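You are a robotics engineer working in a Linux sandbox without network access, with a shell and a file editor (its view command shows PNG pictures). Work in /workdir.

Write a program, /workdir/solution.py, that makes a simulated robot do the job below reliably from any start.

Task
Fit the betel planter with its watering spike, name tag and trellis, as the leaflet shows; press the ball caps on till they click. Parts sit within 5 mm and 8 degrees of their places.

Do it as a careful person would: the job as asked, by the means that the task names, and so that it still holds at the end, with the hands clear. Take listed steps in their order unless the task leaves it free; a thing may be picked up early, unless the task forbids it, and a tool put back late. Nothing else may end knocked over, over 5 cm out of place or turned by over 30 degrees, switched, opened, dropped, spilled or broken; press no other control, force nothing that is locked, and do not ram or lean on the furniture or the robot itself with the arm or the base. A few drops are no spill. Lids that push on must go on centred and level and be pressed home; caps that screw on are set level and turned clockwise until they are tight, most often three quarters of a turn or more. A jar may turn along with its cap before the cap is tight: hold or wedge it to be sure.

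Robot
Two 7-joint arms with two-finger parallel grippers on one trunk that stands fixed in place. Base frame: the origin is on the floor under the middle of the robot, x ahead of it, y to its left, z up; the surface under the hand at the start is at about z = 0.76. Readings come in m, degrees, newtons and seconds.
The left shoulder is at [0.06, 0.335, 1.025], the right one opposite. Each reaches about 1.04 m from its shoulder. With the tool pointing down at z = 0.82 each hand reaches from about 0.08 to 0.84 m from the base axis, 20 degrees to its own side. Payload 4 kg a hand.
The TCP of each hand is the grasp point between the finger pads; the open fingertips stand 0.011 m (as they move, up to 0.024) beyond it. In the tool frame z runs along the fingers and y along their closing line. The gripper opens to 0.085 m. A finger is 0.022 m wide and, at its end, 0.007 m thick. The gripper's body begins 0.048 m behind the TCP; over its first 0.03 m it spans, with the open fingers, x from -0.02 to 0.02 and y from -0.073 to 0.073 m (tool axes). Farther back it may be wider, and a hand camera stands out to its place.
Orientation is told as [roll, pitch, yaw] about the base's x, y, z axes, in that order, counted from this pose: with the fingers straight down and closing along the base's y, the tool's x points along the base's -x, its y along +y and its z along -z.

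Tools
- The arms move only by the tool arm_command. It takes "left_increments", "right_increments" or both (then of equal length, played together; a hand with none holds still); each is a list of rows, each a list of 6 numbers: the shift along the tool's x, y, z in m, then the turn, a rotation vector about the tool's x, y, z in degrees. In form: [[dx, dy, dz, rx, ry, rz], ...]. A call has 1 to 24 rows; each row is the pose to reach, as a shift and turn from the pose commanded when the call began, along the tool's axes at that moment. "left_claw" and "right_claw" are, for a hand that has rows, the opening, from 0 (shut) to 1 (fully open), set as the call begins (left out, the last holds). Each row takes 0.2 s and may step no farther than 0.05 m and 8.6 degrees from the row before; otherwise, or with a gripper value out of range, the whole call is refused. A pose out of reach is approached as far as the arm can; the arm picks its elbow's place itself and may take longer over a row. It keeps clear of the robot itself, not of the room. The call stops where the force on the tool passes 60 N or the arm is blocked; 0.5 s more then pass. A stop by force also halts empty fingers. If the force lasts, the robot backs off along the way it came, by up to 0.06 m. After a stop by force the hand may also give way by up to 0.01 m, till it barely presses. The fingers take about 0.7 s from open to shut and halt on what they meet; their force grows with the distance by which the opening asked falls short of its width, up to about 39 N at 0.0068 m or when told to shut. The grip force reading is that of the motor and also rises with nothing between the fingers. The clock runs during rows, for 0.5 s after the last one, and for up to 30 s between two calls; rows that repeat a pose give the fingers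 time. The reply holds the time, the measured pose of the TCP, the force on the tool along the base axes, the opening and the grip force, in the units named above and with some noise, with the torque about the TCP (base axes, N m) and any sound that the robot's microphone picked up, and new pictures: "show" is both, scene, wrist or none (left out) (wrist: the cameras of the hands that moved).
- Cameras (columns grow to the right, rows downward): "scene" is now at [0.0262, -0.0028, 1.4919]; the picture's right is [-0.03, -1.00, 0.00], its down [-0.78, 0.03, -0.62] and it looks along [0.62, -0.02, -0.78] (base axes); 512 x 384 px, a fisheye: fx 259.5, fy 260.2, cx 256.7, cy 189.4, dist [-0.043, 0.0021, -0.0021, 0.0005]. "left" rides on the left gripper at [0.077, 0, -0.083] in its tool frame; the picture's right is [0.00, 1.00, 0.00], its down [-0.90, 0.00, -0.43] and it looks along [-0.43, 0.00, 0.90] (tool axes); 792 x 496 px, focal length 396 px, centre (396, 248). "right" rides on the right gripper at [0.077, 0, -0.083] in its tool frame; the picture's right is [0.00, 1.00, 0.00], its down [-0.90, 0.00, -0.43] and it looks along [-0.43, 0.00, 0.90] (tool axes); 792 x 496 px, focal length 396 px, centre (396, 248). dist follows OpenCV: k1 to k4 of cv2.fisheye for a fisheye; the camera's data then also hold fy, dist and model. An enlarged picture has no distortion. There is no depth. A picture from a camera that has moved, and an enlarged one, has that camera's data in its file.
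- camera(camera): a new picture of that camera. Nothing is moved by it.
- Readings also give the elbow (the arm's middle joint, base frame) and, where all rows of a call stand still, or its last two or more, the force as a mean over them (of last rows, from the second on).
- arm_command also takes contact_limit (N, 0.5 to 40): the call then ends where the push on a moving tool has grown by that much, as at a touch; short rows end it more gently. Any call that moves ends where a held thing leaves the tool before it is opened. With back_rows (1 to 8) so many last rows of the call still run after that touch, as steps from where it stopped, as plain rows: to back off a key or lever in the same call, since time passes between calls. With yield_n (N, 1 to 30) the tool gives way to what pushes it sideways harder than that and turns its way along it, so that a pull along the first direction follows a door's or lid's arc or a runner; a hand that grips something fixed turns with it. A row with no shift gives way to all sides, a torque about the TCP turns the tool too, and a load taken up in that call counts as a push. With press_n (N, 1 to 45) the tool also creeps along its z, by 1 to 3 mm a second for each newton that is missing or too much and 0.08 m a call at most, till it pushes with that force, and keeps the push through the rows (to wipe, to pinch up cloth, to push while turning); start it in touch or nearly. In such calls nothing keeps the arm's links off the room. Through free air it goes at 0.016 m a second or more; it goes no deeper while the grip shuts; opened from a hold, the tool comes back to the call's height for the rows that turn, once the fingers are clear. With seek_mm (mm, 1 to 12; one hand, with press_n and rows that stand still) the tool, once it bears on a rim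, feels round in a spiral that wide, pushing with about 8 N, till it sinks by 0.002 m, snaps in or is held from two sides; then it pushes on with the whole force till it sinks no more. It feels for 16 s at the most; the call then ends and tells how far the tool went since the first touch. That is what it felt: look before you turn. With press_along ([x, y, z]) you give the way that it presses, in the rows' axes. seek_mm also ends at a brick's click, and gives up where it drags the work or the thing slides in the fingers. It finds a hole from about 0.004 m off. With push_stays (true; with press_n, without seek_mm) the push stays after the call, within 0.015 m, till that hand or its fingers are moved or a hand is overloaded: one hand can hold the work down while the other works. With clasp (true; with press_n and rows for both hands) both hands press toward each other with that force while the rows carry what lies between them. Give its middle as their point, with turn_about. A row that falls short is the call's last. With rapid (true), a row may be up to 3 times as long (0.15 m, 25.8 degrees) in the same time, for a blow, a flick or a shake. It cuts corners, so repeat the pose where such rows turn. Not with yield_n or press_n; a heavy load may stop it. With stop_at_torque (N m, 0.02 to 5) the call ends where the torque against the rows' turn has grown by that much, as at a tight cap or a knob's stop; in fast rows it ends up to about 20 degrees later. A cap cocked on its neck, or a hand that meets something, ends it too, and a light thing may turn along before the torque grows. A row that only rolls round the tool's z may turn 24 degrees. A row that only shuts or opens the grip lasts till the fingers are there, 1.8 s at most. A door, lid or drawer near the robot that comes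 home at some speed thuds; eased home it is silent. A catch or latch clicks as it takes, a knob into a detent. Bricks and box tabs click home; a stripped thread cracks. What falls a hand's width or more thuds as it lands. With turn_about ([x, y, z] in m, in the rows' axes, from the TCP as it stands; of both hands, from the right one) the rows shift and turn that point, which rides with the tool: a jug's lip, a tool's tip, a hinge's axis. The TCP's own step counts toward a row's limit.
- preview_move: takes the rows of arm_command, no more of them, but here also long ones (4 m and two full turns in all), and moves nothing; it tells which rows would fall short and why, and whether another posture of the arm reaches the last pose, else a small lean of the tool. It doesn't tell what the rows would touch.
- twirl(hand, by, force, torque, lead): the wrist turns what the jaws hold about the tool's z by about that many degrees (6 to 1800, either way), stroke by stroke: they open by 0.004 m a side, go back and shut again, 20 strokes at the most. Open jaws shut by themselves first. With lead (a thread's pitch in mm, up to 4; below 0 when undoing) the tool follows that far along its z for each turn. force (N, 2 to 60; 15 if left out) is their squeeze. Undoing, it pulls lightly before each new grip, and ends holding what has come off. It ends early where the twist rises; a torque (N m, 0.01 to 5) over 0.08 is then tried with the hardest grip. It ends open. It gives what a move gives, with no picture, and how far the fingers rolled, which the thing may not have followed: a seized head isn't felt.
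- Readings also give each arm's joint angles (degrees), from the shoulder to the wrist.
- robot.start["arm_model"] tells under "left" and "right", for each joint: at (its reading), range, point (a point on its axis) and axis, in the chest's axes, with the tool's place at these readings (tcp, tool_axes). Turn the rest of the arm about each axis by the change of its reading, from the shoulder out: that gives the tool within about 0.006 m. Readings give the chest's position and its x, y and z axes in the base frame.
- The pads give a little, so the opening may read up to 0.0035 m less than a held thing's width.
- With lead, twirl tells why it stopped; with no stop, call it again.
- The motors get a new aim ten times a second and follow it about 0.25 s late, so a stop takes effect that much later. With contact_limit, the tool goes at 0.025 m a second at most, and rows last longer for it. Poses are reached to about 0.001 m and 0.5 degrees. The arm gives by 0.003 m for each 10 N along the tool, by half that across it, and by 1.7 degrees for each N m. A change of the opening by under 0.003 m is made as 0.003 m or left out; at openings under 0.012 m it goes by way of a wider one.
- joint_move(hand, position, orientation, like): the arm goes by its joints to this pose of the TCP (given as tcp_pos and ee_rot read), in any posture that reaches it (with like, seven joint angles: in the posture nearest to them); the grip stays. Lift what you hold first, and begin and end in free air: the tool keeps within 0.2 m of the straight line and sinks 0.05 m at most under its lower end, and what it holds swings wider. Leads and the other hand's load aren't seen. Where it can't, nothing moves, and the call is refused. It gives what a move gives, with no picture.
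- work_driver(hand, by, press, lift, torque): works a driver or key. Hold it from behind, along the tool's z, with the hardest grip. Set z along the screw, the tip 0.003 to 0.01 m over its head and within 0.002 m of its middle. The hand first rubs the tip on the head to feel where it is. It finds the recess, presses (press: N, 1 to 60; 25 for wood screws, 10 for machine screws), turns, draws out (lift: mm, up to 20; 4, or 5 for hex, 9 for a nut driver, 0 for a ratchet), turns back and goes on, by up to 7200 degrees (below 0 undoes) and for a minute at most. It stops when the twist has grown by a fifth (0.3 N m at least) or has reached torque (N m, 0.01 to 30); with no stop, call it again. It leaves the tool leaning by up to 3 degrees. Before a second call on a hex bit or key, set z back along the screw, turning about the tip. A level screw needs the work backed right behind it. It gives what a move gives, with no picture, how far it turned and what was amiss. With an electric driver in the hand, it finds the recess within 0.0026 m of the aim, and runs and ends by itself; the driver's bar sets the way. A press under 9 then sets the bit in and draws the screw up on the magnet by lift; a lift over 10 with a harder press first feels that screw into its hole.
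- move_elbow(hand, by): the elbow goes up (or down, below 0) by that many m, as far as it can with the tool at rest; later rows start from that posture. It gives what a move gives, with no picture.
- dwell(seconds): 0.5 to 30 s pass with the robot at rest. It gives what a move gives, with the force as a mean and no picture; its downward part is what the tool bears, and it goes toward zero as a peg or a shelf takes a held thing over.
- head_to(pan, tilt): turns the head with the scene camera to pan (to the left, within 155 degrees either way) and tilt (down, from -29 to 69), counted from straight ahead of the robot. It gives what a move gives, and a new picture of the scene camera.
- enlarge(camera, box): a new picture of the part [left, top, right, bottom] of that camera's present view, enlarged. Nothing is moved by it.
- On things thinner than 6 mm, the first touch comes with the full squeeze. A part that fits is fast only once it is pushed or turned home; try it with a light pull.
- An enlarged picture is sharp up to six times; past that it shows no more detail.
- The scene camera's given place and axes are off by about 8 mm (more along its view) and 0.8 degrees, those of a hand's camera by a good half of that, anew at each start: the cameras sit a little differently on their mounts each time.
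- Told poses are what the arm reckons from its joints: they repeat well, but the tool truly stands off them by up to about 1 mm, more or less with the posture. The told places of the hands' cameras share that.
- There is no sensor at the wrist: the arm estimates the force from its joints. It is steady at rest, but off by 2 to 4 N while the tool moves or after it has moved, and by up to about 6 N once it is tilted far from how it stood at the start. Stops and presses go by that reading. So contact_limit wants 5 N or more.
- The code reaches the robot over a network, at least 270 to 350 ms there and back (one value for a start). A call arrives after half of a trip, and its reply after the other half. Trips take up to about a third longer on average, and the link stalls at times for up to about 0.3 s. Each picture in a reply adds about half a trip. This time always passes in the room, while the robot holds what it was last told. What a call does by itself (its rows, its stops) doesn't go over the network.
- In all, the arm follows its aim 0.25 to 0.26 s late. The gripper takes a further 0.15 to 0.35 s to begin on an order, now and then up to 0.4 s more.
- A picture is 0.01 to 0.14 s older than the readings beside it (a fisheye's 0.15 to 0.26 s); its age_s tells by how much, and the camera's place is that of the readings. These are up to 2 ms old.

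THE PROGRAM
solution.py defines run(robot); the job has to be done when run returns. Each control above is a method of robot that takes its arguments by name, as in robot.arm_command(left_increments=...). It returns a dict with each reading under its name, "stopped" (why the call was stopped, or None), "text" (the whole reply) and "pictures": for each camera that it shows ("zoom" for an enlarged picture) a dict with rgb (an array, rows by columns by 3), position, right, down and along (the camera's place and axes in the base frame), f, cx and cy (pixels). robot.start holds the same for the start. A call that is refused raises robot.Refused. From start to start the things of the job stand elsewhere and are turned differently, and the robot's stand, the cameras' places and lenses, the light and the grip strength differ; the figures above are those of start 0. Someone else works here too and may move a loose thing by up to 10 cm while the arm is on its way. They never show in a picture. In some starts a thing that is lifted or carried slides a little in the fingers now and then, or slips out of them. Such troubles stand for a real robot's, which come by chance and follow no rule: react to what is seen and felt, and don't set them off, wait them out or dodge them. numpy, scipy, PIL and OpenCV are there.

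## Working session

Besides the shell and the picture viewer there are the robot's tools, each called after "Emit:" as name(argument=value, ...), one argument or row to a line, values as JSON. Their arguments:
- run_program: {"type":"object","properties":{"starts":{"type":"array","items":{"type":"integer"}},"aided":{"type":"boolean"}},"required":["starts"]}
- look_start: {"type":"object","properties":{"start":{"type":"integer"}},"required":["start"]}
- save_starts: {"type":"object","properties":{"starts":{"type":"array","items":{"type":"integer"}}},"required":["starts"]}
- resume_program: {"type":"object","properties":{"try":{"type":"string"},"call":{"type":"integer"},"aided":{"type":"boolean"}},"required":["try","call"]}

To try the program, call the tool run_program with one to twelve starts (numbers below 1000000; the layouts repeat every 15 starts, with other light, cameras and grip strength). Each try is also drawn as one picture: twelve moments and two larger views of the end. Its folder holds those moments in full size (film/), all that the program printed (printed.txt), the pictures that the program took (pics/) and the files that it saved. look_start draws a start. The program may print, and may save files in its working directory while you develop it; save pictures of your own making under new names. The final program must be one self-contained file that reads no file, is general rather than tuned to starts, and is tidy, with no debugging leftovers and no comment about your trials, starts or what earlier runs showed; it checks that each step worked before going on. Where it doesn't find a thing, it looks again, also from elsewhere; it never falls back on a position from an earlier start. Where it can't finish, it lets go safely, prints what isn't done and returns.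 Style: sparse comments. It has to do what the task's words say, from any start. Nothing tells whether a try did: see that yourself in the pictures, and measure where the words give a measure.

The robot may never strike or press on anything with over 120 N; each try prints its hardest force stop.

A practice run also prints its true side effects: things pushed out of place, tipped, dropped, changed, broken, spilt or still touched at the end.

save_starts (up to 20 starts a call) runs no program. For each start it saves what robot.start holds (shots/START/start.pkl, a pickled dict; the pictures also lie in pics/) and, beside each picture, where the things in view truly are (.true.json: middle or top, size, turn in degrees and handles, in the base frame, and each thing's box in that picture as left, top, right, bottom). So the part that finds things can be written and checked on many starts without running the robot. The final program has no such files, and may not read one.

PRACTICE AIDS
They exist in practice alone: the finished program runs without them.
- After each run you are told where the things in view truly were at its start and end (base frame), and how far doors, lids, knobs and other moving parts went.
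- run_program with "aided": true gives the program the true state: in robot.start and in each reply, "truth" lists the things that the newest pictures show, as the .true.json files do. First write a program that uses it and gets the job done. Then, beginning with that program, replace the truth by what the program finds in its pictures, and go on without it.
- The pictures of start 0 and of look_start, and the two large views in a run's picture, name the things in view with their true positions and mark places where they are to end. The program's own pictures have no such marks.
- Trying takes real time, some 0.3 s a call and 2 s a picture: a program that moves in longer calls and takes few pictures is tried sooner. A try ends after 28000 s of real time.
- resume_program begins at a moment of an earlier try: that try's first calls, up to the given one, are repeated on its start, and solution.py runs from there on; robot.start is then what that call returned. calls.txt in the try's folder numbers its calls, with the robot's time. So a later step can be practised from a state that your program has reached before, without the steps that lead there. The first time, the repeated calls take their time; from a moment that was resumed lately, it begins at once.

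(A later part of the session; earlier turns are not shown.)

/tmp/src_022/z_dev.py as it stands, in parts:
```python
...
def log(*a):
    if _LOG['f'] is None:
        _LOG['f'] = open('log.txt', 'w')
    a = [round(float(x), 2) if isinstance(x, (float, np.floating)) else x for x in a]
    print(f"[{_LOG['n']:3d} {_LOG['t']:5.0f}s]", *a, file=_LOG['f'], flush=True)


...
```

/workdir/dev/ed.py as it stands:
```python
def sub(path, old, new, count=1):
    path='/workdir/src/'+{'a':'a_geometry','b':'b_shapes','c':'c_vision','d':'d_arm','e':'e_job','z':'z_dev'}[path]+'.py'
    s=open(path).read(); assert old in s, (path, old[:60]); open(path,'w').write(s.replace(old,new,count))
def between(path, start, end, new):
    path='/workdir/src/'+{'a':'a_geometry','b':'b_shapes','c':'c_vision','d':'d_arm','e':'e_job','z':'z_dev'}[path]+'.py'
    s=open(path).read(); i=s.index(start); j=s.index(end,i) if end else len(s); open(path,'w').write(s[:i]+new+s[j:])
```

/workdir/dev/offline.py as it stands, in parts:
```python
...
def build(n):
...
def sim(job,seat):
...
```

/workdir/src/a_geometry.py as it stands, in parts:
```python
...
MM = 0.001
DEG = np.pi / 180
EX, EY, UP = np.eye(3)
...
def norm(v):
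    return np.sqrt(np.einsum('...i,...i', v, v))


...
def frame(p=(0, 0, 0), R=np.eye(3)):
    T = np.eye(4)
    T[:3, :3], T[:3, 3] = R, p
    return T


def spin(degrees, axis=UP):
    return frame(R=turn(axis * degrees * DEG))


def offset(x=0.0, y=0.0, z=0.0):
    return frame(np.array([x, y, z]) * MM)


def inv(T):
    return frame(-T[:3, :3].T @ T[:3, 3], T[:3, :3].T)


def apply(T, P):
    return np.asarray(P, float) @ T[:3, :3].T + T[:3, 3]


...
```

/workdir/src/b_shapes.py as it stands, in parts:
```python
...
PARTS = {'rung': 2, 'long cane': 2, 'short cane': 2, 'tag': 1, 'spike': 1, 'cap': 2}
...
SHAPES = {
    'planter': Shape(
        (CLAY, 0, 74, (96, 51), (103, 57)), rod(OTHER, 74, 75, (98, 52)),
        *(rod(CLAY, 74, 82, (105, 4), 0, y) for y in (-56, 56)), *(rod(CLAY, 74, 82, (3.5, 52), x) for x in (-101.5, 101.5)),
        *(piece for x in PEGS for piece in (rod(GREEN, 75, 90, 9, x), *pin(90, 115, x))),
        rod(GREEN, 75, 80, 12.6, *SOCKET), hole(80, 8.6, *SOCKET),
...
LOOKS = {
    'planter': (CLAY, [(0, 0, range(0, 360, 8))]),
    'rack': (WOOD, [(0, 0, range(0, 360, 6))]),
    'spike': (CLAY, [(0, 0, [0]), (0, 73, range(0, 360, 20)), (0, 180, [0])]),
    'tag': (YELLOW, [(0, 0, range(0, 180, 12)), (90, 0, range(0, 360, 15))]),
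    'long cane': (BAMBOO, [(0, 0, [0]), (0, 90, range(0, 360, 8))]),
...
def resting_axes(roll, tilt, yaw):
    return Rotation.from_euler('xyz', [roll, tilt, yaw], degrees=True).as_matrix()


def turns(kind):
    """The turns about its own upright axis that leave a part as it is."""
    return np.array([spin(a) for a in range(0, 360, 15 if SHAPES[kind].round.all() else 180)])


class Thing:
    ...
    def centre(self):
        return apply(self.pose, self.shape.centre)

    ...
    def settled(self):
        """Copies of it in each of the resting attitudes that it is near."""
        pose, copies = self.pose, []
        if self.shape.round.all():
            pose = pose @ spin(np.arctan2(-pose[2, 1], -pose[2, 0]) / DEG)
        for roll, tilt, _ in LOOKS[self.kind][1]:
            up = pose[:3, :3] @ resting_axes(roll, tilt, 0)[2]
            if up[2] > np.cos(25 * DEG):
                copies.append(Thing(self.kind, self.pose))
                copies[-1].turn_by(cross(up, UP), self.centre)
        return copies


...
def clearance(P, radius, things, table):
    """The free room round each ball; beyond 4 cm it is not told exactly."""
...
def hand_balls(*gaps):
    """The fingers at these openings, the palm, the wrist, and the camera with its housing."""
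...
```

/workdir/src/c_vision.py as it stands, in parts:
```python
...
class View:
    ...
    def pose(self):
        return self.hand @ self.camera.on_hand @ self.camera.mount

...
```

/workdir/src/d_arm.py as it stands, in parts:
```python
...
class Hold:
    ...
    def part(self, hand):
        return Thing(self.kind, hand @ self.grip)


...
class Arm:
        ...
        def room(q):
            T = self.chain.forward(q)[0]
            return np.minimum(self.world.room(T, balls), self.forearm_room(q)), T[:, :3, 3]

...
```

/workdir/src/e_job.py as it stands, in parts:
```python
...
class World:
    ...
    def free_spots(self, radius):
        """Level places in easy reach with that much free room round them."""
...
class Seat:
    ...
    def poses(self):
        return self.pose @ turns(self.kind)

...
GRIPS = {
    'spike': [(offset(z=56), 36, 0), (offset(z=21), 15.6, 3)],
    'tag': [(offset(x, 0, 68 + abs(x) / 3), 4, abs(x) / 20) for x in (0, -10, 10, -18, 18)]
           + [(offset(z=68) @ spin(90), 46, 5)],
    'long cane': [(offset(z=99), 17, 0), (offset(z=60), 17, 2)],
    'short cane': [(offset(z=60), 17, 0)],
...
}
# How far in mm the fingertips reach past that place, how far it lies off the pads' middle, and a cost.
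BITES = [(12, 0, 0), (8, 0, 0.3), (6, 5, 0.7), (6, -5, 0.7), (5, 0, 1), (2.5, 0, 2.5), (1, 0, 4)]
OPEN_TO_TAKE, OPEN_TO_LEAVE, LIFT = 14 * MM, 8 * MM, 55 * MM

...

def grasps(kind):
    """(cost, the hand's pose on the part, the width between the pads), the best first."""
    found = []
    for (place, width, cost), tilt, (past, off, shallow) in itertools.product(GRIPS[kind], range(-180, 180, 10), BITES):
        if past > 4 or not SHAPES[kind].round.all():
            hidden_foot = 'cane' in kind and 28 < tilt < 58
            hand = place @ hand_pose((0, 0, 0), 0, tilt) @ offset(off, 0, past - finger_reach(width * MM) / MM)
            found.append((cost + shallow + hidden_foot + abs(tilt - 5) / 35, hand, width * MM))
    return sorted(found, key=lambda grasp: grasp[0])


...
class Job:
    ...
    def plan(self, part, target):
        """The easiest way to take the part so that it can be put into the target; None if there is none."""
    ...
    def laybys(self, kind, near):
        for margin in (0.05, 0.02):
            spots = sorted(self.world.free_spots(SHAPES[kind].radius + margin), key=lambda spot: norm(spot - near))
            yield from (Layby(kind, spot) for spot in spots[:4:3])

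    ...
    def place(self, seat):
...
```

```bash
cd /workdir && sed -n 352,385p src/e_job.py; ls runs | tail -20; grep -n -E "FAILED|DROPPED|PLAN|find|gone" runs/024_start35/log.txt | cut -c1-200 | head -70
```

```text
        return cost + np.repeat(target.shy, len(seated)) / 0.02, q

    def plan(self, part, target):
        """The easiest way to take the part so that it can be put into the target; None if there is none."""
        world, best, poses = self.world, None, part.pose @ turns(part.kind)
        options = [(cost + 8 * max(-part.centre[1] * arm.chain.side, 0), arm, hand, width)
                   for cost, hand, width in grasps(part.kind) for arm in self.arms]
        for cost, arm, hand, width in sorted(options, key=lambda option: option[0]):
            if best and cost + 0.8 > best.cost:
                break
            way = ways(poses @ hand, (0, 0.015, 0.035, 0.06, 0.1), (0.025, LIFT))
            room = world.room(way[:, 0], hand_balls(width), part) * arm.chain.within_reach(way).all(1)
            if room.max() <= 0:
                continue
            placing, q_there = self.placings(arm, target, inv(hand), width, part)
            if np.isinf(placing).all():
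                continue
            room[room > 0] = np.minimum(room[room > 0], world.room(way[room > 0], hand_balls(width + OPEN_TO_TAKE)).min(1))
            taking, q = arm.postures(way, room)
            total = cost + (taking + 0.2 * np.abs(q - arm.q).max(1))[:, None] + placing
            total = (total + 0.4 * np.abs(q[:, None] - q_there).max(2)).min(1)
            if total.min() < (best.cost if best else np.inf):
                best = Plan(total.min(), arm, part, poses[total.argmin()], hand, width, q[total.argmin()])
        return best

    def confirm(self, plan, views):
        """Renews the pose of the part that is about to be taken; it has to lie much as planned."""
        part, planned = plan.part, Thing(plan.part.kind, plan.pose)
        others = [thing for thing in self.world.solids if thing is not part]
        part.close_ups = part.close_ups[-3:] + views
        refine(part, part.close_ups, others)
        support = fit(Thing(part.kind, part.pose), views[-1:], others, (0.2,) * 6, reach=2 * MM)
        log('before taking', support, (part.centre - planned.centre) / MM, np.arccos(part.pose[2, 2].clip(-1, 1)) / DEG)  #dev
        for view in views: shot(view, [part], others, 'take')  #dev
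023_start19
023_start20
023_start21
023_start22
023_start23
023_start24
023_start27
023_start29
024_start22
024_start27
024_start30
024_start31
024_start32
024_start33
024_start35
024_start37
024_start39
024_start40
024_start41
024_start43
15:[ 38    91s] find planter 0.70 [707.3 106.5 817.6] t0
16:[ 38    91s] find rack 0.67 [ 617.5 -189.8  782.5] t0
17:[ 38    91s] find rung 0.88 [ 547.6 -193.2  781.8] t0 0.88 [ 607.6 -190.3  782. ] t0
18:[ 38    91s] find long cane 0.86 [662.  517.  839.7] t0 0.83 [663.9 432.  839.7] t0
19:[ 38    91s] find short cane 0.86 [574.  429.7 812.2] t0 0.82 [571.9 514.9 812.1] t0
20:[ 38    91s] find tag 0.84 [ 685.6 -246.3  806.7] t0
21:[ 38    91s] find spike 0.91 [686.9 -93.1 802.1] t0
22:[ 38    91s] find cap 0.84 [620.6 290.2 780. ] t96 0.82 [609.5 340.5 779.6] t96
24:[ 38    91s] PLAN spike 1.67 right tilt 40.0 at [-7.  0. 65.] tool [ 0.    0.64 -0.77]
40:[ 61   155s] PLAN tag 6.23 right tilt 30.0 at [-32.   0.  87.] tool [-0.03  0.5  -0.87]
47:[ 72   183s] FAILED the right arm was stopped: stopped in row 5 (right hand): the held thing left the tool; the commanded pose is now the measured one
48:[ 72   183s] DROPPED 0.0
52:[ 83   209s] find tag 0.81 [ 685.3 -246.2  807.3] t0
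53:[ 83   209s] PLAN tag 6.3 right tilt 30.0 at [-32.   0.  87.] tool [-0.02  0.5  -0.87]
66:[106   258s] PLAN long cane 0.99 left tilt 20.0 at [ -4.   0. 111.] tool [ 0.33 -0.09 -0.94]
83:[133   302s] PLAN long cane 0.6 left tilt 10.0 at [ -2.   0. 111.] tool [ 0.15  0.09 -0.98]
93:[146   329s] FAILED the left arm was stopped: stopped (left hand): the held thing left the tool; the commanded pose is now the measured one
94:[146   329s] DROPPED 0.0
98:[156   348s] find long cane 0.81 [771.1 213.2 769.3] t90
99:[156   348s] FAILED the long cane cannot be reached
103:[164   372s] FAILED the long cane cannot be reached
107:[173   396s] FAILED the long cane cannot be reached
111:[182   418s] FAILED the long cane cannot be reached
115:[191   440s] FAILED the long cane cannot be reached
119:[200   462s] FAILED the long cane cannot be reached
123:[209   486s] FAILED the long cane cannot be reached
127:[218   508s] FAILED the long cane cannot be reached
131:[227   531s] FAILED the long cane cannot be reached
135:[236   554s] FAILED the long cane cannot be reached
139:[245   577s] FAILED the long cane cannot be reached
```

```bash
cd /workdir && cat dev/load.py dev/shots.py dev/multi.py dev/tr.py dev/ed.py dev/sum.sh; nproc
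```

```text
import glob,pickle,time,sys
import numpy as np
from PIL import Image
np.set_printoptions(precision=2,suppress=True,linewidth=170)
def log(*a): pass
exec(compile(''.join(open(f).read() for f in sorted(glob.glob('/workdir/src/[a-y]_*.py'))),'src','exec'))
def pose_of(r,h): return frame(r[h+'_tcp_pos'],Rotation.from_euler('xyz',r[h+'_ee_rot'],degrees=True).as_matrix()@FINGERS_DOWN)
def pack(ims,out,W=1600):
    x=y=hm=0; pos=[]
    for i in ims:
        if x+i.shape[1]>W: x=0;y+=hm;hm=0
        pos.append((x,y)); x+=i.shape[1]+4; hm=max(hm,i.shape[0]+4)
    M=np.zeros((y+hm,W,3),'u1')
    for i,(x,y) in zip(ims,pos): M[y:y+i.shape[0],x:x+i.shape[1]]=i[:,:W-x]
    Image.fromarray(M).save(out)
def survey(path):
    log=pickle.load(open(path,'rb')); cams={h:Camera(log[0]['pictures'][h],pose_of(log[0],h)) for h in('left','right')}
    views=[View(cams[h],told_pose(r['pictures'][h])@inv(cams[h].on_hand),r[h+'_finger_gap'],r['pictures'][h]) for r in log for h in cams if h in r['pictures']]
    truth={}
    for r in log:
        for t in r['truth']: truth[(t['name'],tuple(t['centre']))]=t
    return cams,views,list(truth.values())
NAMES={'betel planter':'planter','long cane':'long cane','short cane':'short cane','rung':'rung','watering spike':'spike','name tag':'tag','ball cap':'cap','rung board':'rack'}
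def true_things(truth):
    out=[]
    for t in truth:
        k=NAMES.get(t['name'])
        if not k: continue
        R=turn(UP*t['yaw']*DEG)@turn(EY*t['tilt']*DEG); c=np.array(t['centre'])
        if k in('planter','rack'): T=frame([c[0],c[1],t['foot_top_z'][0]],R)
        else: T=frame(c-R@SHAPES[k].centre,R)
        out.append(Thing(k,T)); out[-1].tilt=t['tilt']
        if k=='planter': out.append(Thing('plant',T)); out[-1].tilt=0
    return out
def dataset(pat='runs/014_start*/log.pkl'):
    M=pickle.load(open('/workdir/dev/mounts.pkl','rb'))
    for f in sorted(glob.glob(pat)):
        cams,views,truth=survey(f)
        for h in cams: cams[h].mount=M[f][h]
        for c in cams.values(): c.white=white_balance([v for v in views if v.camera is c])
        yield f,cams,views,true_things(truth)

def draw(view,things,others=None,scale=1,box=None):
    im=view.rgb; o=np.zeros(2)
    if box is not None:
        c=view.project(box[0][None])[0]; r=int(box[1]*view.f/norm(box[0]-view.eye)); o=np.round(c-r).astype(int)
        im=cv2.warpAffine(im,np.float32([[1,0,-o[0]],[0,1,-o[1]]]),(2*r,2*r)); scale=box[2]/(2*r)
    im=cv2.resize(im,None,fx=scale,fy=scale,interpolation=cv2.INTER_CUBIC)
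    im=(255*(im/255.)**0.75).astype('u1')
    for t in things:
        P,a,c=view.outline(t,[x for x in (things if others is None else others) if x is not t])
        for u in (view.project(P)-o+0.5)*scale-0.5:
            cv2.circle(im,(int(round(u[0])),int(round(u[1]))),1 if scale>1.5 else 0,(0,255,255) if t.kind!='rack' else (255,0,255),-1)
    return im
import sys,os; sys.path.insert(0,'/workdir/dev')
exec(open('/workdir/dev/load.py').read())
def load_shots(run):
    S=[]
    with open(run+'/shots.pkl','rb') as f:
        while True:
            try: S.append(pickle.load(f))
            except EOFError: break
    return S
def load_truth(run):
    S=[]
    with open(run+'/truth.pkl','rb') as f:
        while True:
            try: S.append(pickle.load(f))
            except EOFError: break
    return S
def view_of(run,s):
    hand,n=s['pic']; fs=[f for f in sorted(glob.glob(f'{run}/pics/*_{hand}.png'),key=lambda f:int(os.path.basename(f).split('_')[0])) if not os.path.basename(f).startswith('000_')]
    rgb=np.array(Image.open(fs[n-1]).convert('RGB'))
    c=Camera.__new__(Camera); c.on_hand,c.mount,c.white=s['on_hand'],s['mount'],s['white']
    c.lens=dict(rgb=rgb,f=s['f'],cx=s['middle'][0]+.5,cy=s['middle'][1]+.5)
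    v=View(c,s['hand'],0.02); v.fingers=s['fingers']; v.held=[Thing(*t) for t in s['held']]
    return v,[Thing(*t) for t in s['things']],[Thing(*t) for t in s['others']]
if __name__=='__main__':
    run,a,b=sys.argv[1],int(sys.argv[2]),int(sys.argv[3]); names=sys.argv[4].split(',') if len(sys.argv)>4 else None
    rad=float(sys.argv[5]) if len(sys.argv)>5 else None
    ims=[]
    for s in load_shots(run):
        if a<=s['call']<=b and (s['name'] in names if names and names!=['all'] else s['name']!='look'):
            v,things,others=view_of(run,s)
            if s['name']=='look': im=draw(v,others,others,0.66)
            else: im=draw(v,things,things+others,box=(things[0].centre,rad or min(things[0].shape.radius*1.3+0.012,0.12),396))
            cv2.putText(im,f"{s['call']} {s['name']}",(4,14),0,0.5,(255,255,255),1); ims.append(im)
    pack(ims,'/tmp/s.png')
# multi.py radius run:call:name ...  -> /tmp/s.png
exec(open('/workdir/dev/shots.py').read().split("if __name__")[0])
rad=float(sys.argv[1]); ims=[]; cache={}
for spec in sys.argv[2:]:
    run,calls,name=spec.split(':'); run='/workdir/runs/'+run.replace('_','_start')
    S=cache.setdefault(run,load_shots(run))
    for c in calls.split(','):
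        for s in S:
            if s['call']==int(c) and s['name']==name:
                v,things,others=view_of(run,s)
                im=draw(v,others,others,0.66) if name=='look' else draw(v,things,things+others,box=(things[0].centre,rad,316))
                cv2.putText(im,f"{spec.split(':')[0]} {c} {name}",(4,14),0,0.5,(255,255,0),1); ims.append(im)
pack(ims,'/tmp/s.png')
exec(open('/workdir/dev/shots.py').read().split("if __name__")[0])
run,a,b=sys.argv[1],int(sys.argv[2]),int(sys.argv[3]); pat=sys.argv[4] if len(sys.argv)>4 else ''
import re
for n,tr in load_truth(run):
    if a<=n<=b:
        print(n,'; '.join(f"{t['name']} {np.round(np.array(t['centre'])*1000,1)} y{t['yaw']:.0f} t{t['tilt']:.1f}" for t in tr if re.search(pat,t['name'])))
def sub(path, old, new, count=1):
    path='/workdir/src/'+{'a':'a_geometry','b':'b_shapes','c':'c_vision','d':'d_arm','e':'e_job','z':'z_dev'}[path]+'.py'
    s=open(path).read(); assert old in s, (path, old[:60]); open(path,'w').write(s.replace(old,new,count))
def between(path, start, end, new):
    path='/workdir/src/'+{'a':'a_geometry','b':'b_shapes','c':'c_vision','d':'d_arm','e':'e_job','z':'z_dev'}[path]+'.py'
    s=open(path).read(); i=s.index(start); j=s.index(end,i) if end else len(s); open(path,'w').write(s[:i]+new+s[j:])
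#!/bin/bash
# compact log: sum.sh RUN [regex]
grep -E "${2:-PLAN|INSERT|SEATED|FAILED|SLID|DROPPED|REFUSED|POSTURE|heard|PRESS|press|LAY|gone}" $1/log.txt | sed -E 's/ +/ /g; s/\[ /[/g; s/np.float64//g' | cut -c1-${3:-130}
2
```

```bash
cd /workdir && python dev/shots.py runs/024_start35 146 157 look && python dev/tr.py runs/024_start35 146 157 'long|planter'
```

```text
146 betel planter [707. 107. 854.] y34 t0.0; long cane [771. 213. 769.] y68 t90.0; long cane [769. 149. 921.] y-99 t0.0
147 betel planter [707. 107. 854.] y34 t0.0; long cane [771. 214. 769.] y68 t90.0; long cane [769. 149. 921.] y-99 t0.0
148 betel planter [707. 107. 854.] y34 t0.0; long cane [771. 214. 769.] y68 t90.0; long cane [769. 149. 921.] y-99 t0.0
149 betel planter [707. 107. 854.] y34 t0.0; long cane [771. 214. 769.] y68 t90.0; long cane [769. 149. 921.] y-99 t0.0
150 betel planter [707. 107. 854.] y34 t0.0; long cane [771. 214. 769.] y68 t90.0; long cane [769. 149. 921.] y-99 t0.0
151 betel planter [707. 107. 854.] y34 t0.0; long cane [771. 214. 769.] y68 t90.0; long cane [769. 149. 921.] y-99 t0.0
152 betel planter [707. 107. 854.] y34 t0.0; long cane [771. 214. 769.] y68 t90.0; long cane [769. 149. 921.] y-99 t0.0
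153 betel planter [707. 107. 854.] y34 t0.0; long cane [771. 214. 769.] y68 t90.0; long cane [769. 149. 921.] y-99 t0.0
154 betel planter [707. 107. 854.] y34 t0.0; long cane [771. 214. 769.] y68 t90.0; long cane [769. 149. 921.] y-99 t0.0
155 betel planter [707. 107. 854.] y34 t0.0; long cane [771. 214. 769.] y68 t90.0; long cane [769. 149. 921.] y-99 t0.0
156 betel planter [707. 107. 854.] y34 t0.0; long cane [771. 214. 769.] y68 t90.0; long cane [769. 149. 921.] y-99 t0.0
157 betel planter [707. 107. 854.] y34 t0.0; long cane [771. 214. 769.] y68 t90.0; long cane [769. 149. 921.] y-99 t0.0
```

View /tmp/s.png

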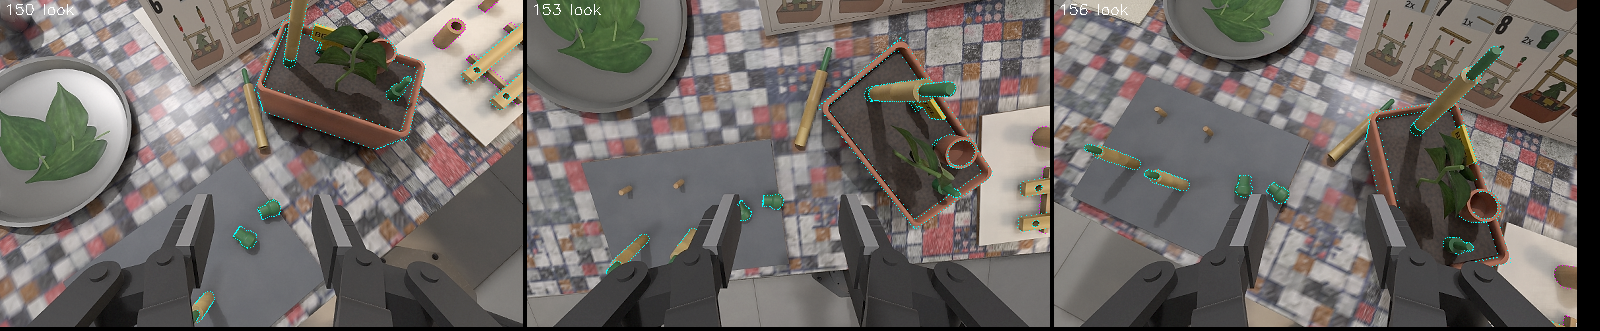

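```bash
cd /workdir && cat > dev/drops.py <<'EOF'
# drops.py seed n : drop the current part at random places near the planter, see whether the planner recovers
exec(open('/workdir/dev/offline.py').read().split("if __name__")[0])
def dropped(job,kind,rng):
    w=job.world; shape=SHAPES[kind]; pl=w.fixed['planter']
    for _ in range(2000):
        rests=[r for r in LOOKS[kind][1] if (r[0] or r[1] or kind=='rung') and r[1]<100 and r[2]]
        roll,tilt,_y=rests[rng.integers(len(rests))]
        R=resting_axes(roll,tilt,int(rng.integers(360)))
        h=-((shape.corners-shape.centre)@R[2]).min()
        p=pl.pose[:3,3]+np.r_[rng.uniform(-.2,.14),rng.uniform(-.22,.22),0]
        if p[0]<.46: continue
        for level in (0,.008,.075):
            T=frame(np.r_[p[:2],w.table+level+h+.0003],R)@frame(-shape.centre); t=Thing(kind,T)
            if clearance(t.surface,0,w.things,w.table).min()>0 and clearance(np.array([np.r_[p[:2],w.table+level-.001]]),0,w.solids,w.table)[0]<0: return t,level
if __name__=='__main__':
  seed,n=int(sys.argv[1]),int(sys.argv[2]); rng=np.random.default_rng(seed); only=[int(a) for a in sys.argv[3:]]
  for i in range(n):
    lay=int(rng.choice([0,1,3,4,5,6,7,8,9,10,11,12,14])); step=int(rng.integers(10)); sub=np.random.default_rng(rng.integers(1<<30))
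    if only and i not in only: continue
    job=build(lay); w=job.world
    for s in job.seats[:step]:
        w.loose.remove(next(p for p in w.loose if p.kind==s.kind)); s.part.pose=s.pose; w.mounted.append(s.part)
    seat=job.seats[step]; w.loose=[p for p in w.loose if p.kind!=seat.kind]
    t,level=dropped(job,seat.kind,sub); w.loose.append(t)
    gap=clearance(t.surface,0,[w.fixed['planter']],0).min(); loc=apply(inv(w.fixed['planter'].pose),t.centre)
    t0=time.time()
    try: msg=sim(job,seat)
    except Failed as f: msg='FAILED '+str(f)
    print(i,'lay',lay,step,seat.kind,'lvl',level,'rel',((t.centre-w.fixed['planter'].centre)[:2]/MM).round(),'gap',round(gap/MM),msg,f'T{time.time()-t0:.0f}',flush=True)
EOF
(timeout 560 python dev/drops.py 1 40 > /tmp/d1.txt 2>&1 &) ; timeout 560 python dev/drops.py 2 40 > /tmp/d2.txt 2>&1; sleep 5; cat /tmp/d1.txt /tmp/d2.txt
```

```text
0 lay 7 5 short cane lvl 0.008 rel [-102. -185.] gap 769 r c4.9 t80 s22 6s T6
1 lay 14 0 spike lvl 0 rel [-107. -181.] gap 761 r c3.3 t70 s22 9s T9
2 lay 11 9 cap lvl 0 rel [ 44. 114.] gap 34 l c5.7 t100 s22 Pl2 12s T12
3 lay 5 8 cap lvl 0 rel [-110.  141.] gap 761 l c4.7 t100 s22 Pl2 5s T5
4 lay 4 8 cap lvl 0.008 rel [  -8. -188.] gap 769 r c4.3 t60 s22 Pr2 5s T5
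5 lay 6 6 short cane lvl 0 rel [77. 79.] gap 20 NO PLAN T9
6 lay 1 0 spike lvl 0 rel [-59. -63.] gap 5 NO PLAN T18
7 lay 10 8 cap lvl 0 rel [99. -9.] gap 6 NO PLAN T10
8 lay 11 3 long cane lvl 0.008 rel [-154. -181.] gap 769 l c5.1 t-60 s22 7s T7
9 lay 11 1 tag lvl 0.008 rel [-61. 174.] gap 768 NO PLAN T22
10 lay 1 4 rung lvl 0.008 rel [-188. -192.] gap 768 l c4.7 t0 s23 2s T2
11 lay 1 3 long cane lvl 0 rel [104.  -3.] gap 8 NO PLAN T5
12 lay 12 2 long cane lvl 0 rel [-155.   60.] gap 35 l c7.6 t90 s21 8s T8
13 lay 4 0 spike lvl 0 rel [-163. -106.] gap 761 r c2.4 t40 s22 4s T4
14 lay 0 2 long cane lvl 0.008 rel [ -59. -203.] gap 769 r c5.1 t70 s22 4s T4
15 lay 7 1 tag lvl 0 rel [107. -92.] gap 55 NO PLAN T7
16 lay 10 9 cap lvl 0 rel [-73. 116.] gap 43 r c6.5 t140 s2 LAID t96 l c4.3 t80 s22 Pl2 20s T20
17 lay 10 2 long cane lvl 0 rel [-150. -159.] gap 761 r c4.7 t70 s22 4s T4
18 lay 14 2 long cane lvl 0 rel [  61. -162.] gap 25 r c9.1 t100 s21 8s T8
19 lay 3 3 long cane lvl 0.075 rel [-50.  50.] gap 1 NO PLAN T12
20 lay 6 5 short cane lvl 0.008 rel [ -86. -208.] gap 769 r c5.1 t80 s22 3s T3
21 lay 1 4 rung lvl 0 rel [-83. -17.] gap 8 NO PLAN T2
22 lay 6 7 rung lvl 0 rel [-196.   48.] gap 10 l c6.5 t10 s24 3s T3
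23 lay 8 7 rung lvl 0 rel [ 30. 146.] gap 39 l c6.2 t10 s24 2s T2
24 lay 6 0 spike lvl 0 rel [-178.   92.] gap 761 l c2.0 t-20 s22 5s T5
25 lay 7 8 cap lvl 0 rel [  36. -146.] gap 71 NO PLAN T12
26 lay 5 0 spike lvl 0 rel [  80. -191.] gap 761 r c3.2 t-30 s22 7s T7
27 lay 9 7 rung lvl 0 rel [-178.  -63.] gap 760 NO PLAN T2
28 lay 3 5 short cane lvl 0.075 rel [41. 13.] gap 1 NO PLAN T16
29 lay 4 3 long cane lvl 0 rel [-50. 115.] gap 24 NO PLAN T7
30 lay 8 5 short cane lvl 0 rel [-51. -73.] gap 13 NO PLAN T5
31 lay 7 9 cap lvl 0 rel [106.  85.] gap 22 l c5.2 t80 s12 Pl2 24s T24
0 lay 11 2 long cane lvl 0 rel [-161.   32.] gap 54 l c4.6 t60 s21 6s T6
1 lay 4 4 rung lvl 0 rel [ 124. -134.] gap 47 NO PLAN T2
2 lay 6 0 spike lvl 0.008 rel [ -44. -158.] gap 79 r c2.6 t-30 s22 9s T9
3 lay 8 8 cap lvl 0.075 rel [ 42. -46.] gap 0 NO PLAN T15
4 lay 14 1 tag lvl 0 rel [-119.   84.] gap 34 NO PLAN T17
5 lay 0 5 short cane lvl 0 rel [88. 49.] gap 5 NO PLAN T2
6 lay 3 6 short cane lvl 0 rel [116. 128.] gap 59 NO PLAN T6
7 lay 8 2 long cane lvl 0 rel [-133.  106.] gap 40 l c7.1 t80 s21 9s T9
8 lay 10 4 rung lvl 0 rel [  95. -131.] gap 22 NO PLAN T3
9 lay 9 9 cap lvl 0 rel [-105. -130.] gap 62 r c5.0 t100 s22 Pr2 7s T7
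10 lay 3 6 short cane lvl 0.008 rel [  16. -132.] gap 25 r c4.8 t110 s21 6s T6
11 lay 14 8 cap lvl 0 rel [ 83. 101.] gap 16 NO PLAN T13
12 lay 5 3 long cane lvl 0 rel [ -76. -122.] gap 14 NO PLAN T10
13 lay 3 3 long cane lvl 0.008 rel [ 33. 206.] gap 84 l c5.1 t-60 s12 5s T5
14 lay 8 5 short cane lvl 0 rel [81. 84.] gap 35 NO PLAN T5
15 lay 12 8 cap lvl 0 rel [ 59. 138.] gap 49 l c4.5 t60 s22 Pl2 5s T5
16 lay 14 3 long cane lvl 0 rel [ -5. 127.] gap 20 NO PLAN T25
17 lay 14 2 long cane lvl 0 rel [ 107. -133.] gap 761 l c4.9 t-50 s22 7s T7
18 lay 8 6 short cane lvl 0 rel [105.  54.] gap 12 l c5.6 t100 s21 7s T7
19 lay 1 4 rung lvl 0.008 rel [-137.  181.] gap 768 l c6.6 t10 s24 2s T2
20 lay 14 2 long cane lvl 0 rel [-188.   66.] gap 79 l c5.0 t80 s22 3s T3
21 lay 12 5 short cane lvl 0.075 rel [-25.  40.] gap 1 NO PLAN T5
22 lay 7 8 cap lvl 0 rel [ 72. -70.] gap 38 NO PLAN T10
23 lay 9 4 rung lvl 0.008 rel [-123. -182.] gap 768 l c8.8 t10 s23 3s T3
24 lay 8 5 short cane lvl 0.008 rel [-29. 199.] gap 769 l c4.1 t-50 s22 6s T6
25 lay 8 4 rung lvl 0 rel [-133. -172.] gap 79 r c5.5 t0 s23 2s T2
26 lay 3 4 rung lvl 0 rel [-192.    0.] gap 42 NO PLAN T3
27 lay 12 4 rung lvl 0 rel [-54. 111.] gap 28 l c6.2 t10 s24 3s T3
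28 lay 0 8 cap lvl 0 rel [120.  80.] gap 80 l c6.0 t110 s21 Pr2 6s T6
29 lay 7 0 spike lvl 0 rel [106.  73.] gap 10 NO PLAN T10
30 lay 9 3 long cane lvl 0.008 rel [-53. 131.] gap 7 l c5.4 t-90 s21 5s T5
31 lay 7 0 spike lvl 0.008 rel [-133. -203.] gap 769 r c3.7 t60 s22 8s T8
32 lay 4 1 tag lvl 0 rel [137.  55.] gap 10 NO PLAN T5
33 lay 0 5 short cane lvl 0.075 rel [10. 86.] gap 0 l c6.6 t20 s22 5s T5
34 lay 8 4 rung lvl 0.008 rel [  6. 219.] gap 42 l c4.0 t10 s24 2s T2
35 lay 12 3 long cane lvl 0 rel [-135.   83.] gap 60 l c7.3 t90 s22 11s T11
36 lay 6 3 long cane lvl 0 rel [ 89. 103.] gap 9 FAILED the left arm has no free way T8
37 lay 14 7 rung lvl 0 rel [-131.  -84.] gap 60 l c10.1 t10 s22 2s T2
38 lay 1 7 rung lvl 0 rel [100.  12.] gap 1 NO PLAN T2
39 lay 6 3 long cane lvl 0.008 rel [  -0. -217.] gap 96 r c7.1 t80 s22 8s T8
```

```bash
cd /workdir && cat > dev/dropstat.py <<'EOF'
import glob,pickle,re,sys,numpy as np
def load(p):
    S=[]
    with open(p,'rb') as f:
        while True:
            try: S.append(pickle.load(f))
            except EOFError: return S
for run in sorted(glob.glob('runs/0[2-9]*_start*')):
    try: L=open(run+'/log.txt').read().splitlines(); C={c[0]:c for c in load(run+'/calls.pkl')}
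    except Exception: continue
    for i,l in enumerate(L):
        if 'DROPPED' in l:
            n=int(l[1:].split()[0]); g=max(j for j in range(i) if '] gap' in L[j]); ng=int(L[g][1:].split()[0]); p=max(j for j in range(i) if 'PLAN' in L[j])
            hand='left' if ' left ' in L[p] else 'right'
            a,b=C[ng][3],C[n][3]
            nxt=next((x for x in L[i:i+14] if 'find' in x),'')
            print(run[5:],L[p].split('PLAN')[1][:11],'calls',n-ng,'dt %.0f'%(b['time']-a['time']),'moved',np.round((np.array(b[hand+'_tcp_pos'])-a[hand+'_tcp_pos'])*1000),'|',nxt[12:70])
EOF
python dev/dropstat.py; ls -d runs/02*_start* | wc -l
```

```text
020_start4  short cane calls 1 dt 2 moved [ 0. -0. 55.] |  find short cane 0.86 [621.5 333.  812.7] t0 True
020_start4  short cane calls 1 dt 2 moved [ 0. -0. 55.] |  find short cane 0.86 [625.4 418.  812.1] t0 True
020_start9  cap 4.98 l calls 1 dt 2 moved [ 0.  1. 55.] |  find cap 0.51 [781.7 366.1 769.6] t96 True
023_start15  rung 4.61  calls 2 dt 4 moved [ 46.  36. 138.] |  find rung 0.85 [ 573.7 -344.2  782.2] t0
023_start16  tag 5.54 l calls 1 dt 2 moved [-0.  0. 55.] |  find tag 0.83 [ 624.4 -324.   806.7] t0
023_start18  rung 4.07  calls 2 dt 5 moved [-6. 37. 92.] |  find rung 0.83 [ 661.6 -217.5  782.1] t0
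023_start29  long cane  calls 2 dt 4 moved [  -8. -169.  116.] |  find long cane 0.81 [683.3 300.3 817.5] t53
024_start27  rung 2.6 r calls 3 dt 8 moved [ 68.  55. 182.] |  find rung 0.71 [ 574.3 -139.1  780.4] t7
024_start35  tag 6.23 r calls 1 dt 2 moved [ 1.  0. 53.] |  find tag 0.81 [ 685.3 -246.2  807.3] t0
024_start35  long cane  calls 3 dt 10 moved [  25. -258.  154.] |  find long cane 0.81 [771.1 213.2 769.3] t90
024_start37  short cane calls 2 dt 5 moved [  92. -111.  143.] |  find short cane 0.88 [638.  341.3 776.2] t90
41
```

```bash
cd /workdir && cp -r src src_ctx5 && python - <<'EOF'
exec(open('dev/ed.py').read())
between('e',"# How far in mm the fingertips","OPEN_TO_TAKE, OPEN",'''# More ways, good only for getting a part out of a tight place.
SPARE_GRIPS = {
    'spike': [],
    'tag': [(offset(z=z) @ spin(90), 12, 6) for z in (18, 38)],
    'long cane': [(offset(z=z), 17, 3) for z in (8, 30, 80)] + [(offset(z=134), 9, 4)],
    'short cane': [(offset(z=z), 17, 3) for z in (8, 32)],
    'rung': [(offset(x, 0, 4), 22, 3) for x in (-88, -64, 64, 88)],
    'cap': [(offset(z=6), 17, 3)],
}
# How far in mm the fingertips reach past that place, how far it lies off the pads' middle, and a cost.
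BITES = [(12, 0, 0), (8, 0, 0.3), (6, 5, 0.7), (6, -5, 0.7), (5, 0, 1), (2.5, 0, 2.5), (1, 0, 4)]
''')
sub('e',"def grasps(kind):","def grasps(kind, grips):")
sub('e',"itertools.product(GRIPS[kind], range","itertools.product(grips, range")
sub('e',"""        options = [(cost + 8 * max(-part.centre[1] * arm.chain.side, 0), arm, hand, width)
                   for cost, hand, width in grasps(part.kind) for arm in self.arms]
""","""        grips = GRIPS[part.kind] + SPARE_GRIPS[part.kind] * isinstance(target, Layby)
        options = [(cost + 8 * max(-part.centre[1] * arm.chain.side, 0), arm, hand, width)
                   for cost, hand, width in grasps(part.kind, grips) for arm in self.arms]
""")
EOF
cat > /tmp/why.py <<'EOF'
exec(open('/workdir/dev/drops.py').read().split("if __name__")[0])
job=build(11); w=job.world
for s in job.seats[:1]:
    w.loose.remove(next(p for p in w.loose if p.kind==s.kind)); s.part.pose=s.pose; w.mounted.append(s.part)
seat=job.seats[1]; w.loose=[p for p in w.loose if p.kind!='tag']
print(w.fixed['planter'].pose)
spot=next(w.free_spots(.06)); print(spot)
for yaw in (0,90,180,270):
  for dz in (0,.0006):
    R=resting_axes(90,0,yaw); t=Thing('tag',frame(spot+UP*(.0018+dz),R)@frame(-SHAPES['tag'].centre)); w.loose.append(t)
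    best=[]
    for cost,hand,width in grasps('tag',GRIPS['tag']+SPARE_GRIPS['tag']):
        r=w.room(t.pose@turns('tag')@hand,hand_balls(width,width+OPEN_TO_TAKE),t).max()
        if r>0: best.append((round(cost,1),round(width/MM),round(r/MM,1)))
    p=job.plan(t,seat); print(yaw,dz,best[:12],p and p.cost); w.loose.remove(t)
EOF
python /tmp/why.py
```

```text
Traceback (most recent call last):
  File "/tmp/why.py", line 1, in <module>
    exec(open('/workdir/dev/drops.py').read().split("if __name__")[0])
    ~~~~^^^^^^^^^^^^^^^^^^^^^^^^^^^^^^^^^^^^^^^^^^^^^^^^^^^^^^^^^^^^^^
  File "<string>", line 2
    exec(open('/workdir/dev/offline.py').read().split("
                                                      ^
SyntaxError: unterminated string literal (detected at line 2)
```

```bash
cd /workdir && sed -i 's/split("if __name__")\[0\])$/split("\\nif __name__")[0])/' /tmp/why.py && python /tmp/why.py
```

```text
[[-0.6  -0.8   0.    0.67]
 [ 0.8  -0.6   0.    0.14]
 [ 0.    0.    1.    0.76]
 [ 0.    0.    0.    1.  ]]
[ 0.58 -0.4   0.76]
0 0 [(11.4, 46, np.float64(0.3)), (11.7, 46, np.float64(0.3)), (12.4, 12, np.float64(0.3)), (12.4, 12, np.float64(0.3)), (12.7, 12, np.float64(0.3)), (12.7, 12, np.float64(0.3))] None
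0 0.0006 [(11.4, 46, np.float64(0.9)), (11.7, 46, np.float64(0.9)), (12.4, 12, np.float64(0.9)), (12.4, 12, np.float64(0.9)), (12.7, 12, np.float64(0.9)), (12.7, 12, np.float64(0.9))] None
90 0 [(11.4, 46, np.float64(0.3)), (11.7, 46, np.float64(0.3)), (12.4, 12, np.float64(0.3)), (12.4, 12, np.float64(0.3)), (12.7, 12, np.float64(0.3)), (12.7, 12, np.float64(0.3))] None
90 0.0006 [(11.4, 46, np.float64(0.9)), (11.7, 46, np.float64(0.9)), (12.4, 12, np.float64(0.9)), (12.4, 12, np.float64(0.9)), (12.7, 12, np.float64(0.9)), (12.7, 12, np.float64(0.9))] None
180 0 [(11.4, 46, np.float64(0.3)), (11.7, 46, np.float64(0.3)), (12.4, 12, np.float64(0.3)), (12.4, 12, np.float64(0.3)), (12.7, 12, np.float64(0.3)), (12.7, 12, np.float64(0.3))] None
180 0.0006 [(11.4, 46, np.float64(0.9)), (11.7, 46, np.float64(0.9)), (12.4, 12, np.float64(0.9)), (12.4, 12, np.float64(0.9)), (12.7, 12, np.float64(0.9)), (12.7, 12, np.float64(0.9))] None
270 0 [(11.4, 46, np.float64(0.3)), (11.7, 46, np.float64(0.3)), (12.4, 12, np.float64(0.3)), (12.4, 12, np.float64(0.3)), (12.7, 12, np.float64(0.3)), (12.7, 12, np.float64(0.3))] None
270 0.0006 [(11.4, 46, np.float64(0.9)), (11.7, 46, np.float64(0.9)), (12.4, 12, np.float64(0.9)), (12.4, 12, np.float64(0.9)), (12.7, 12, np.float64(0.9)), (12.7, 12, np.float64(0.9))] None
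```

```bash
cd /workdir && python - <<'EOF'
exec(open('dev/ed.py').read())
sub('e',"(2.5, 0, 2.5), (1, 0, 4)]","(2.5, 0, 2.5), (0, 0, 4),\n         (0, 10, 4), (0, -10, 4)]")
EOF
cat > /tmp/why.py <<'EOF'
exec(open('/workdir/dev/drops.py').read().split("\nif __name__")[0])
for lay in map(int,sys.argv[1:]):
  out=[]
  for yaw in (0,90,180,270):
    job=build(lay); w=job.world
    for s in job.seats[:1]:
        w.loose.remove(next(p for p in w.loose if p.kind==s.kind)); s.part.pose=s.pose; w.mounted.append(s.part)
    seat=job.seats[1]; tag=next(p for p in w.loose if p.kind=='tag'); w.loose.remove(tag)
    spot=min(w.free_spots(.05),key=lambda s:norm(s-tag.centre))
    R=resting_axes(90,0,yaw); t=Thing('tag',frame(spot+UP*(.0018),R)@frame(-SHAPES['tag'].centre)); w.loose.append(t)
    try: out.append(sim(job,seat))
    except Failed as f: out.append(str(f))
  pl=w.fixed['planter'].pose; print(lay,pl[:2,3],round(np.arctan2(pl[1,0],pl[0,0])/DEG),' | '.join(out),flush=True)
EOF
(timeout 550 python /tmp/why.py 0 1 3 4 5 6 7 > /tmp/d1.txt 2>&1 &) ; timeout 560 python /tmp/why.py 8 9 10 11 12 14  > /tmp/d2.txt 2>&1; sleep 15; cat /tmp/d1.txt /tmp/d2.txt
```

```text
0 [ 0.61 -0.05] -61 rW c14.7 t-50 s22 9s | NO PLAN | NO PLAN | lW c14.4 t50 s22 9s
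Traceback (most recent call last):
  File "/tmp/why.py", line 11, in <module>
    try: out.append(sim(job,seat))
                    ~~~^^^^^^^^^^
  File "<string>", line 60, in sim
ValueError: min() iterable argument is empty
8 [0.59 0.  ] -35 rW c13.5 t60 s22 7s | NO PLAN | NO PLAN | rW c13.4 t60 s22 8s
9 [0.71 0.05] 0 rW c13.6 t-50 s21 8s | rW c14.6 t90 s22 8s | rW c14.9 t90 s22 h12 5s | rW c13.1 t70 s22 7s
Traceback (most recent call last):
  File "/tmp/why.py", line 11, in <module>
    try: out.append(sim(job,seat))
                    ~~~^^^^^^^^^^
  File "<string>", line 60, in sim
ValueError: min() iterable argument is empty
```

```bash
cd /workdir && diff -r src_ctx5 src; cat /tmp/d1.txt /tmp/d2.txt; pgrep -fa python | head
```

```text
diff -r src_ctx5/e_job.py src/e_job.py
154a155,163
> # More ways, good only for getting a part out of a tight place.
> SPARE_GRIPS = {
>     'spike': [],
>     'tag': [(offset(z=z) @ spin(90), 12, 6) for z in (18, 38)],
>     'long cane': [(offset(z=z), 17, 3) for z in (8, 30, 80)] + [(offset(z=134), 9, 4)],
>     'short cane': [(offset(z=z), 17, 3) for z in (8, 32)],
>     'rung': [(offset(x, 0, 4), 22, 3) for x in (-88, -64, 64, 88)],
>     'cap': [(offset(z=6), 17, 3)],
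> }
156c165,166
< BITES = [(12, 0, 0), (8, 0, 0.3), (6, 5, 0.7), (6, -5, 0.7), (5, 0, 1), (2.5, 0, 2.5), (1, 0, 4)]
---
> BITES = [(12, 0, 0), (8, 0, 0.3), (6, 5, 0.7), (6, -5, 0.7), (5, 0, 1), (2.5, 0, 2.5), (0, 0, 4),
>          (0, 10, 4), (0, -10, 4)]
163c173
< def grasps(kind):
---
> def grasps(kind, grips):
166c176
<     for (place, width, cost), tilt, (past, off, shallow) in itertools.product(GRIPS[kind], range(-180, 180, 10), BITES):
---
>     for (place, width, cost), tilt, (past, off, shallow) in itertools.product(grips, range(-180, 180, 10), BITES):
356a367
>         grips = GRIPS[part.kind] + SPARE_GRIPS[part.kind] * isinstance(target, Layby)
358c369
<                    for cost, hand, width in grasps(part.kind) for arm in self.arms]
---
>                    for cost, hand, width in grasps(part.kind, grips) for arm in self.arms]
0 [ 0.61 -0.05] -61 rW c14.7 t-50 s22 9s | NO PLAN | NO PLAN | lW c14.4 t50 s22 9s
Traceback (most recent call last):
  File "/tmp/why.py", line 11, in <module>
    try: out.append(sim(job,seat))
                    ~~~^^^^^^^^^^
  File "<string>", line 60, in sim
ValueError: min() iterable argument is empty
8 [0.59 0.  ] -35 rW c13.5 t60 s22 7s | NO PLAN | NO PLAN | rW c13.4 t60 s22 8s
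9 [0.71 0.05] 0 rW c13.6 t-50 s21 8s | rW c14.6 t90 s22 8s | rW c14.9 t90 s22 h12 5s | rW c13.1 t70 s22 7s
Traceback (most recent call last):
  File "/tmp/why.py", line 11, in <module>
    try: out.append(sim(job,seat))
                    ~~~^^^^^^^^^^
  File "<string>", line 60, in sim
ValueError: min() iterable argument is empty
```

```bash
cd /workdir && python - <<'EOF'
exec(open('dev/ed.py').read())
sub('b',"""        for roll, tilt, _ in LOOKS[self.kind][1]:
            up = pose""","""        for roll, tilt in {(roll * sign, tilt) for roll, tilt, _ in LOOKS[self.kind][1] for sign in (1, -1)}:
            up = pose""")
EOF
cat > /tmp/why2.py <<'EOF'
exec(open('/workdir/dev/drops.py').read().split("\nif __name__")[0])
lay,yaw=0,90
job=build(lay); w=job.world
for s in job.seats[:1]:
    w.loose.remove(next(p for p in w.loose if p.kind==s.kind)); s.part.pose=s.pose; w.mounted.append(s.part)
seat=job.seats[1]; tag=next(p for p in w.loose if p.kind=='tag'); w.loose.remove(tag)
spot=min(w.free_spots(.05),key=lambda s:norm(s-tag.centre)); print(spot,len(list(w.free_spots(.05))),len(list(w.free_spots(.065))),len(list(w.free_spots(.095))))
R=resting_axes(90,0,yaw); t=Thing('tag',frame(spot+UP*(.0018),R)@frame(-SHAPES['tag'].centre)); w.loose.append(t)
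print([l.poses[0][:3,3] for l in job.laybys('tag',t.centre)])
for k in PARTS: print(k,SHAPES[k].radius,[len(list(w.free_spots(SHAPES[k].radius+m))) for m in (.05,.02,0)])
print({k:v.centre for k,v in w.fixed.items()})
EOF
python /tmp/why2.py
```

```text
[ 0.54 -0.16  0.76] 1 0 0
[]
rung 0.09571833680126292 [0, 0, 0]
long cane 0.07200347213850178 [0, 0, 0]
short cane 0.04530452516029718 [0, 0, 0]
tag 0.04521150296108281 [0, 0, 0]
spike 0.03844867520474536 [0, 0, 1]
cap 0.017655753311597893 [0, 1, 23]
{'planter': array([ 0.61, -0.05,  0.82]), 'plant': array([ 0.62, -0.05,  0.89]), 'rack': array([ 0.59, -0.37,  0.78]), 'stand': array([0.55, 0.26, 0.78])}
```

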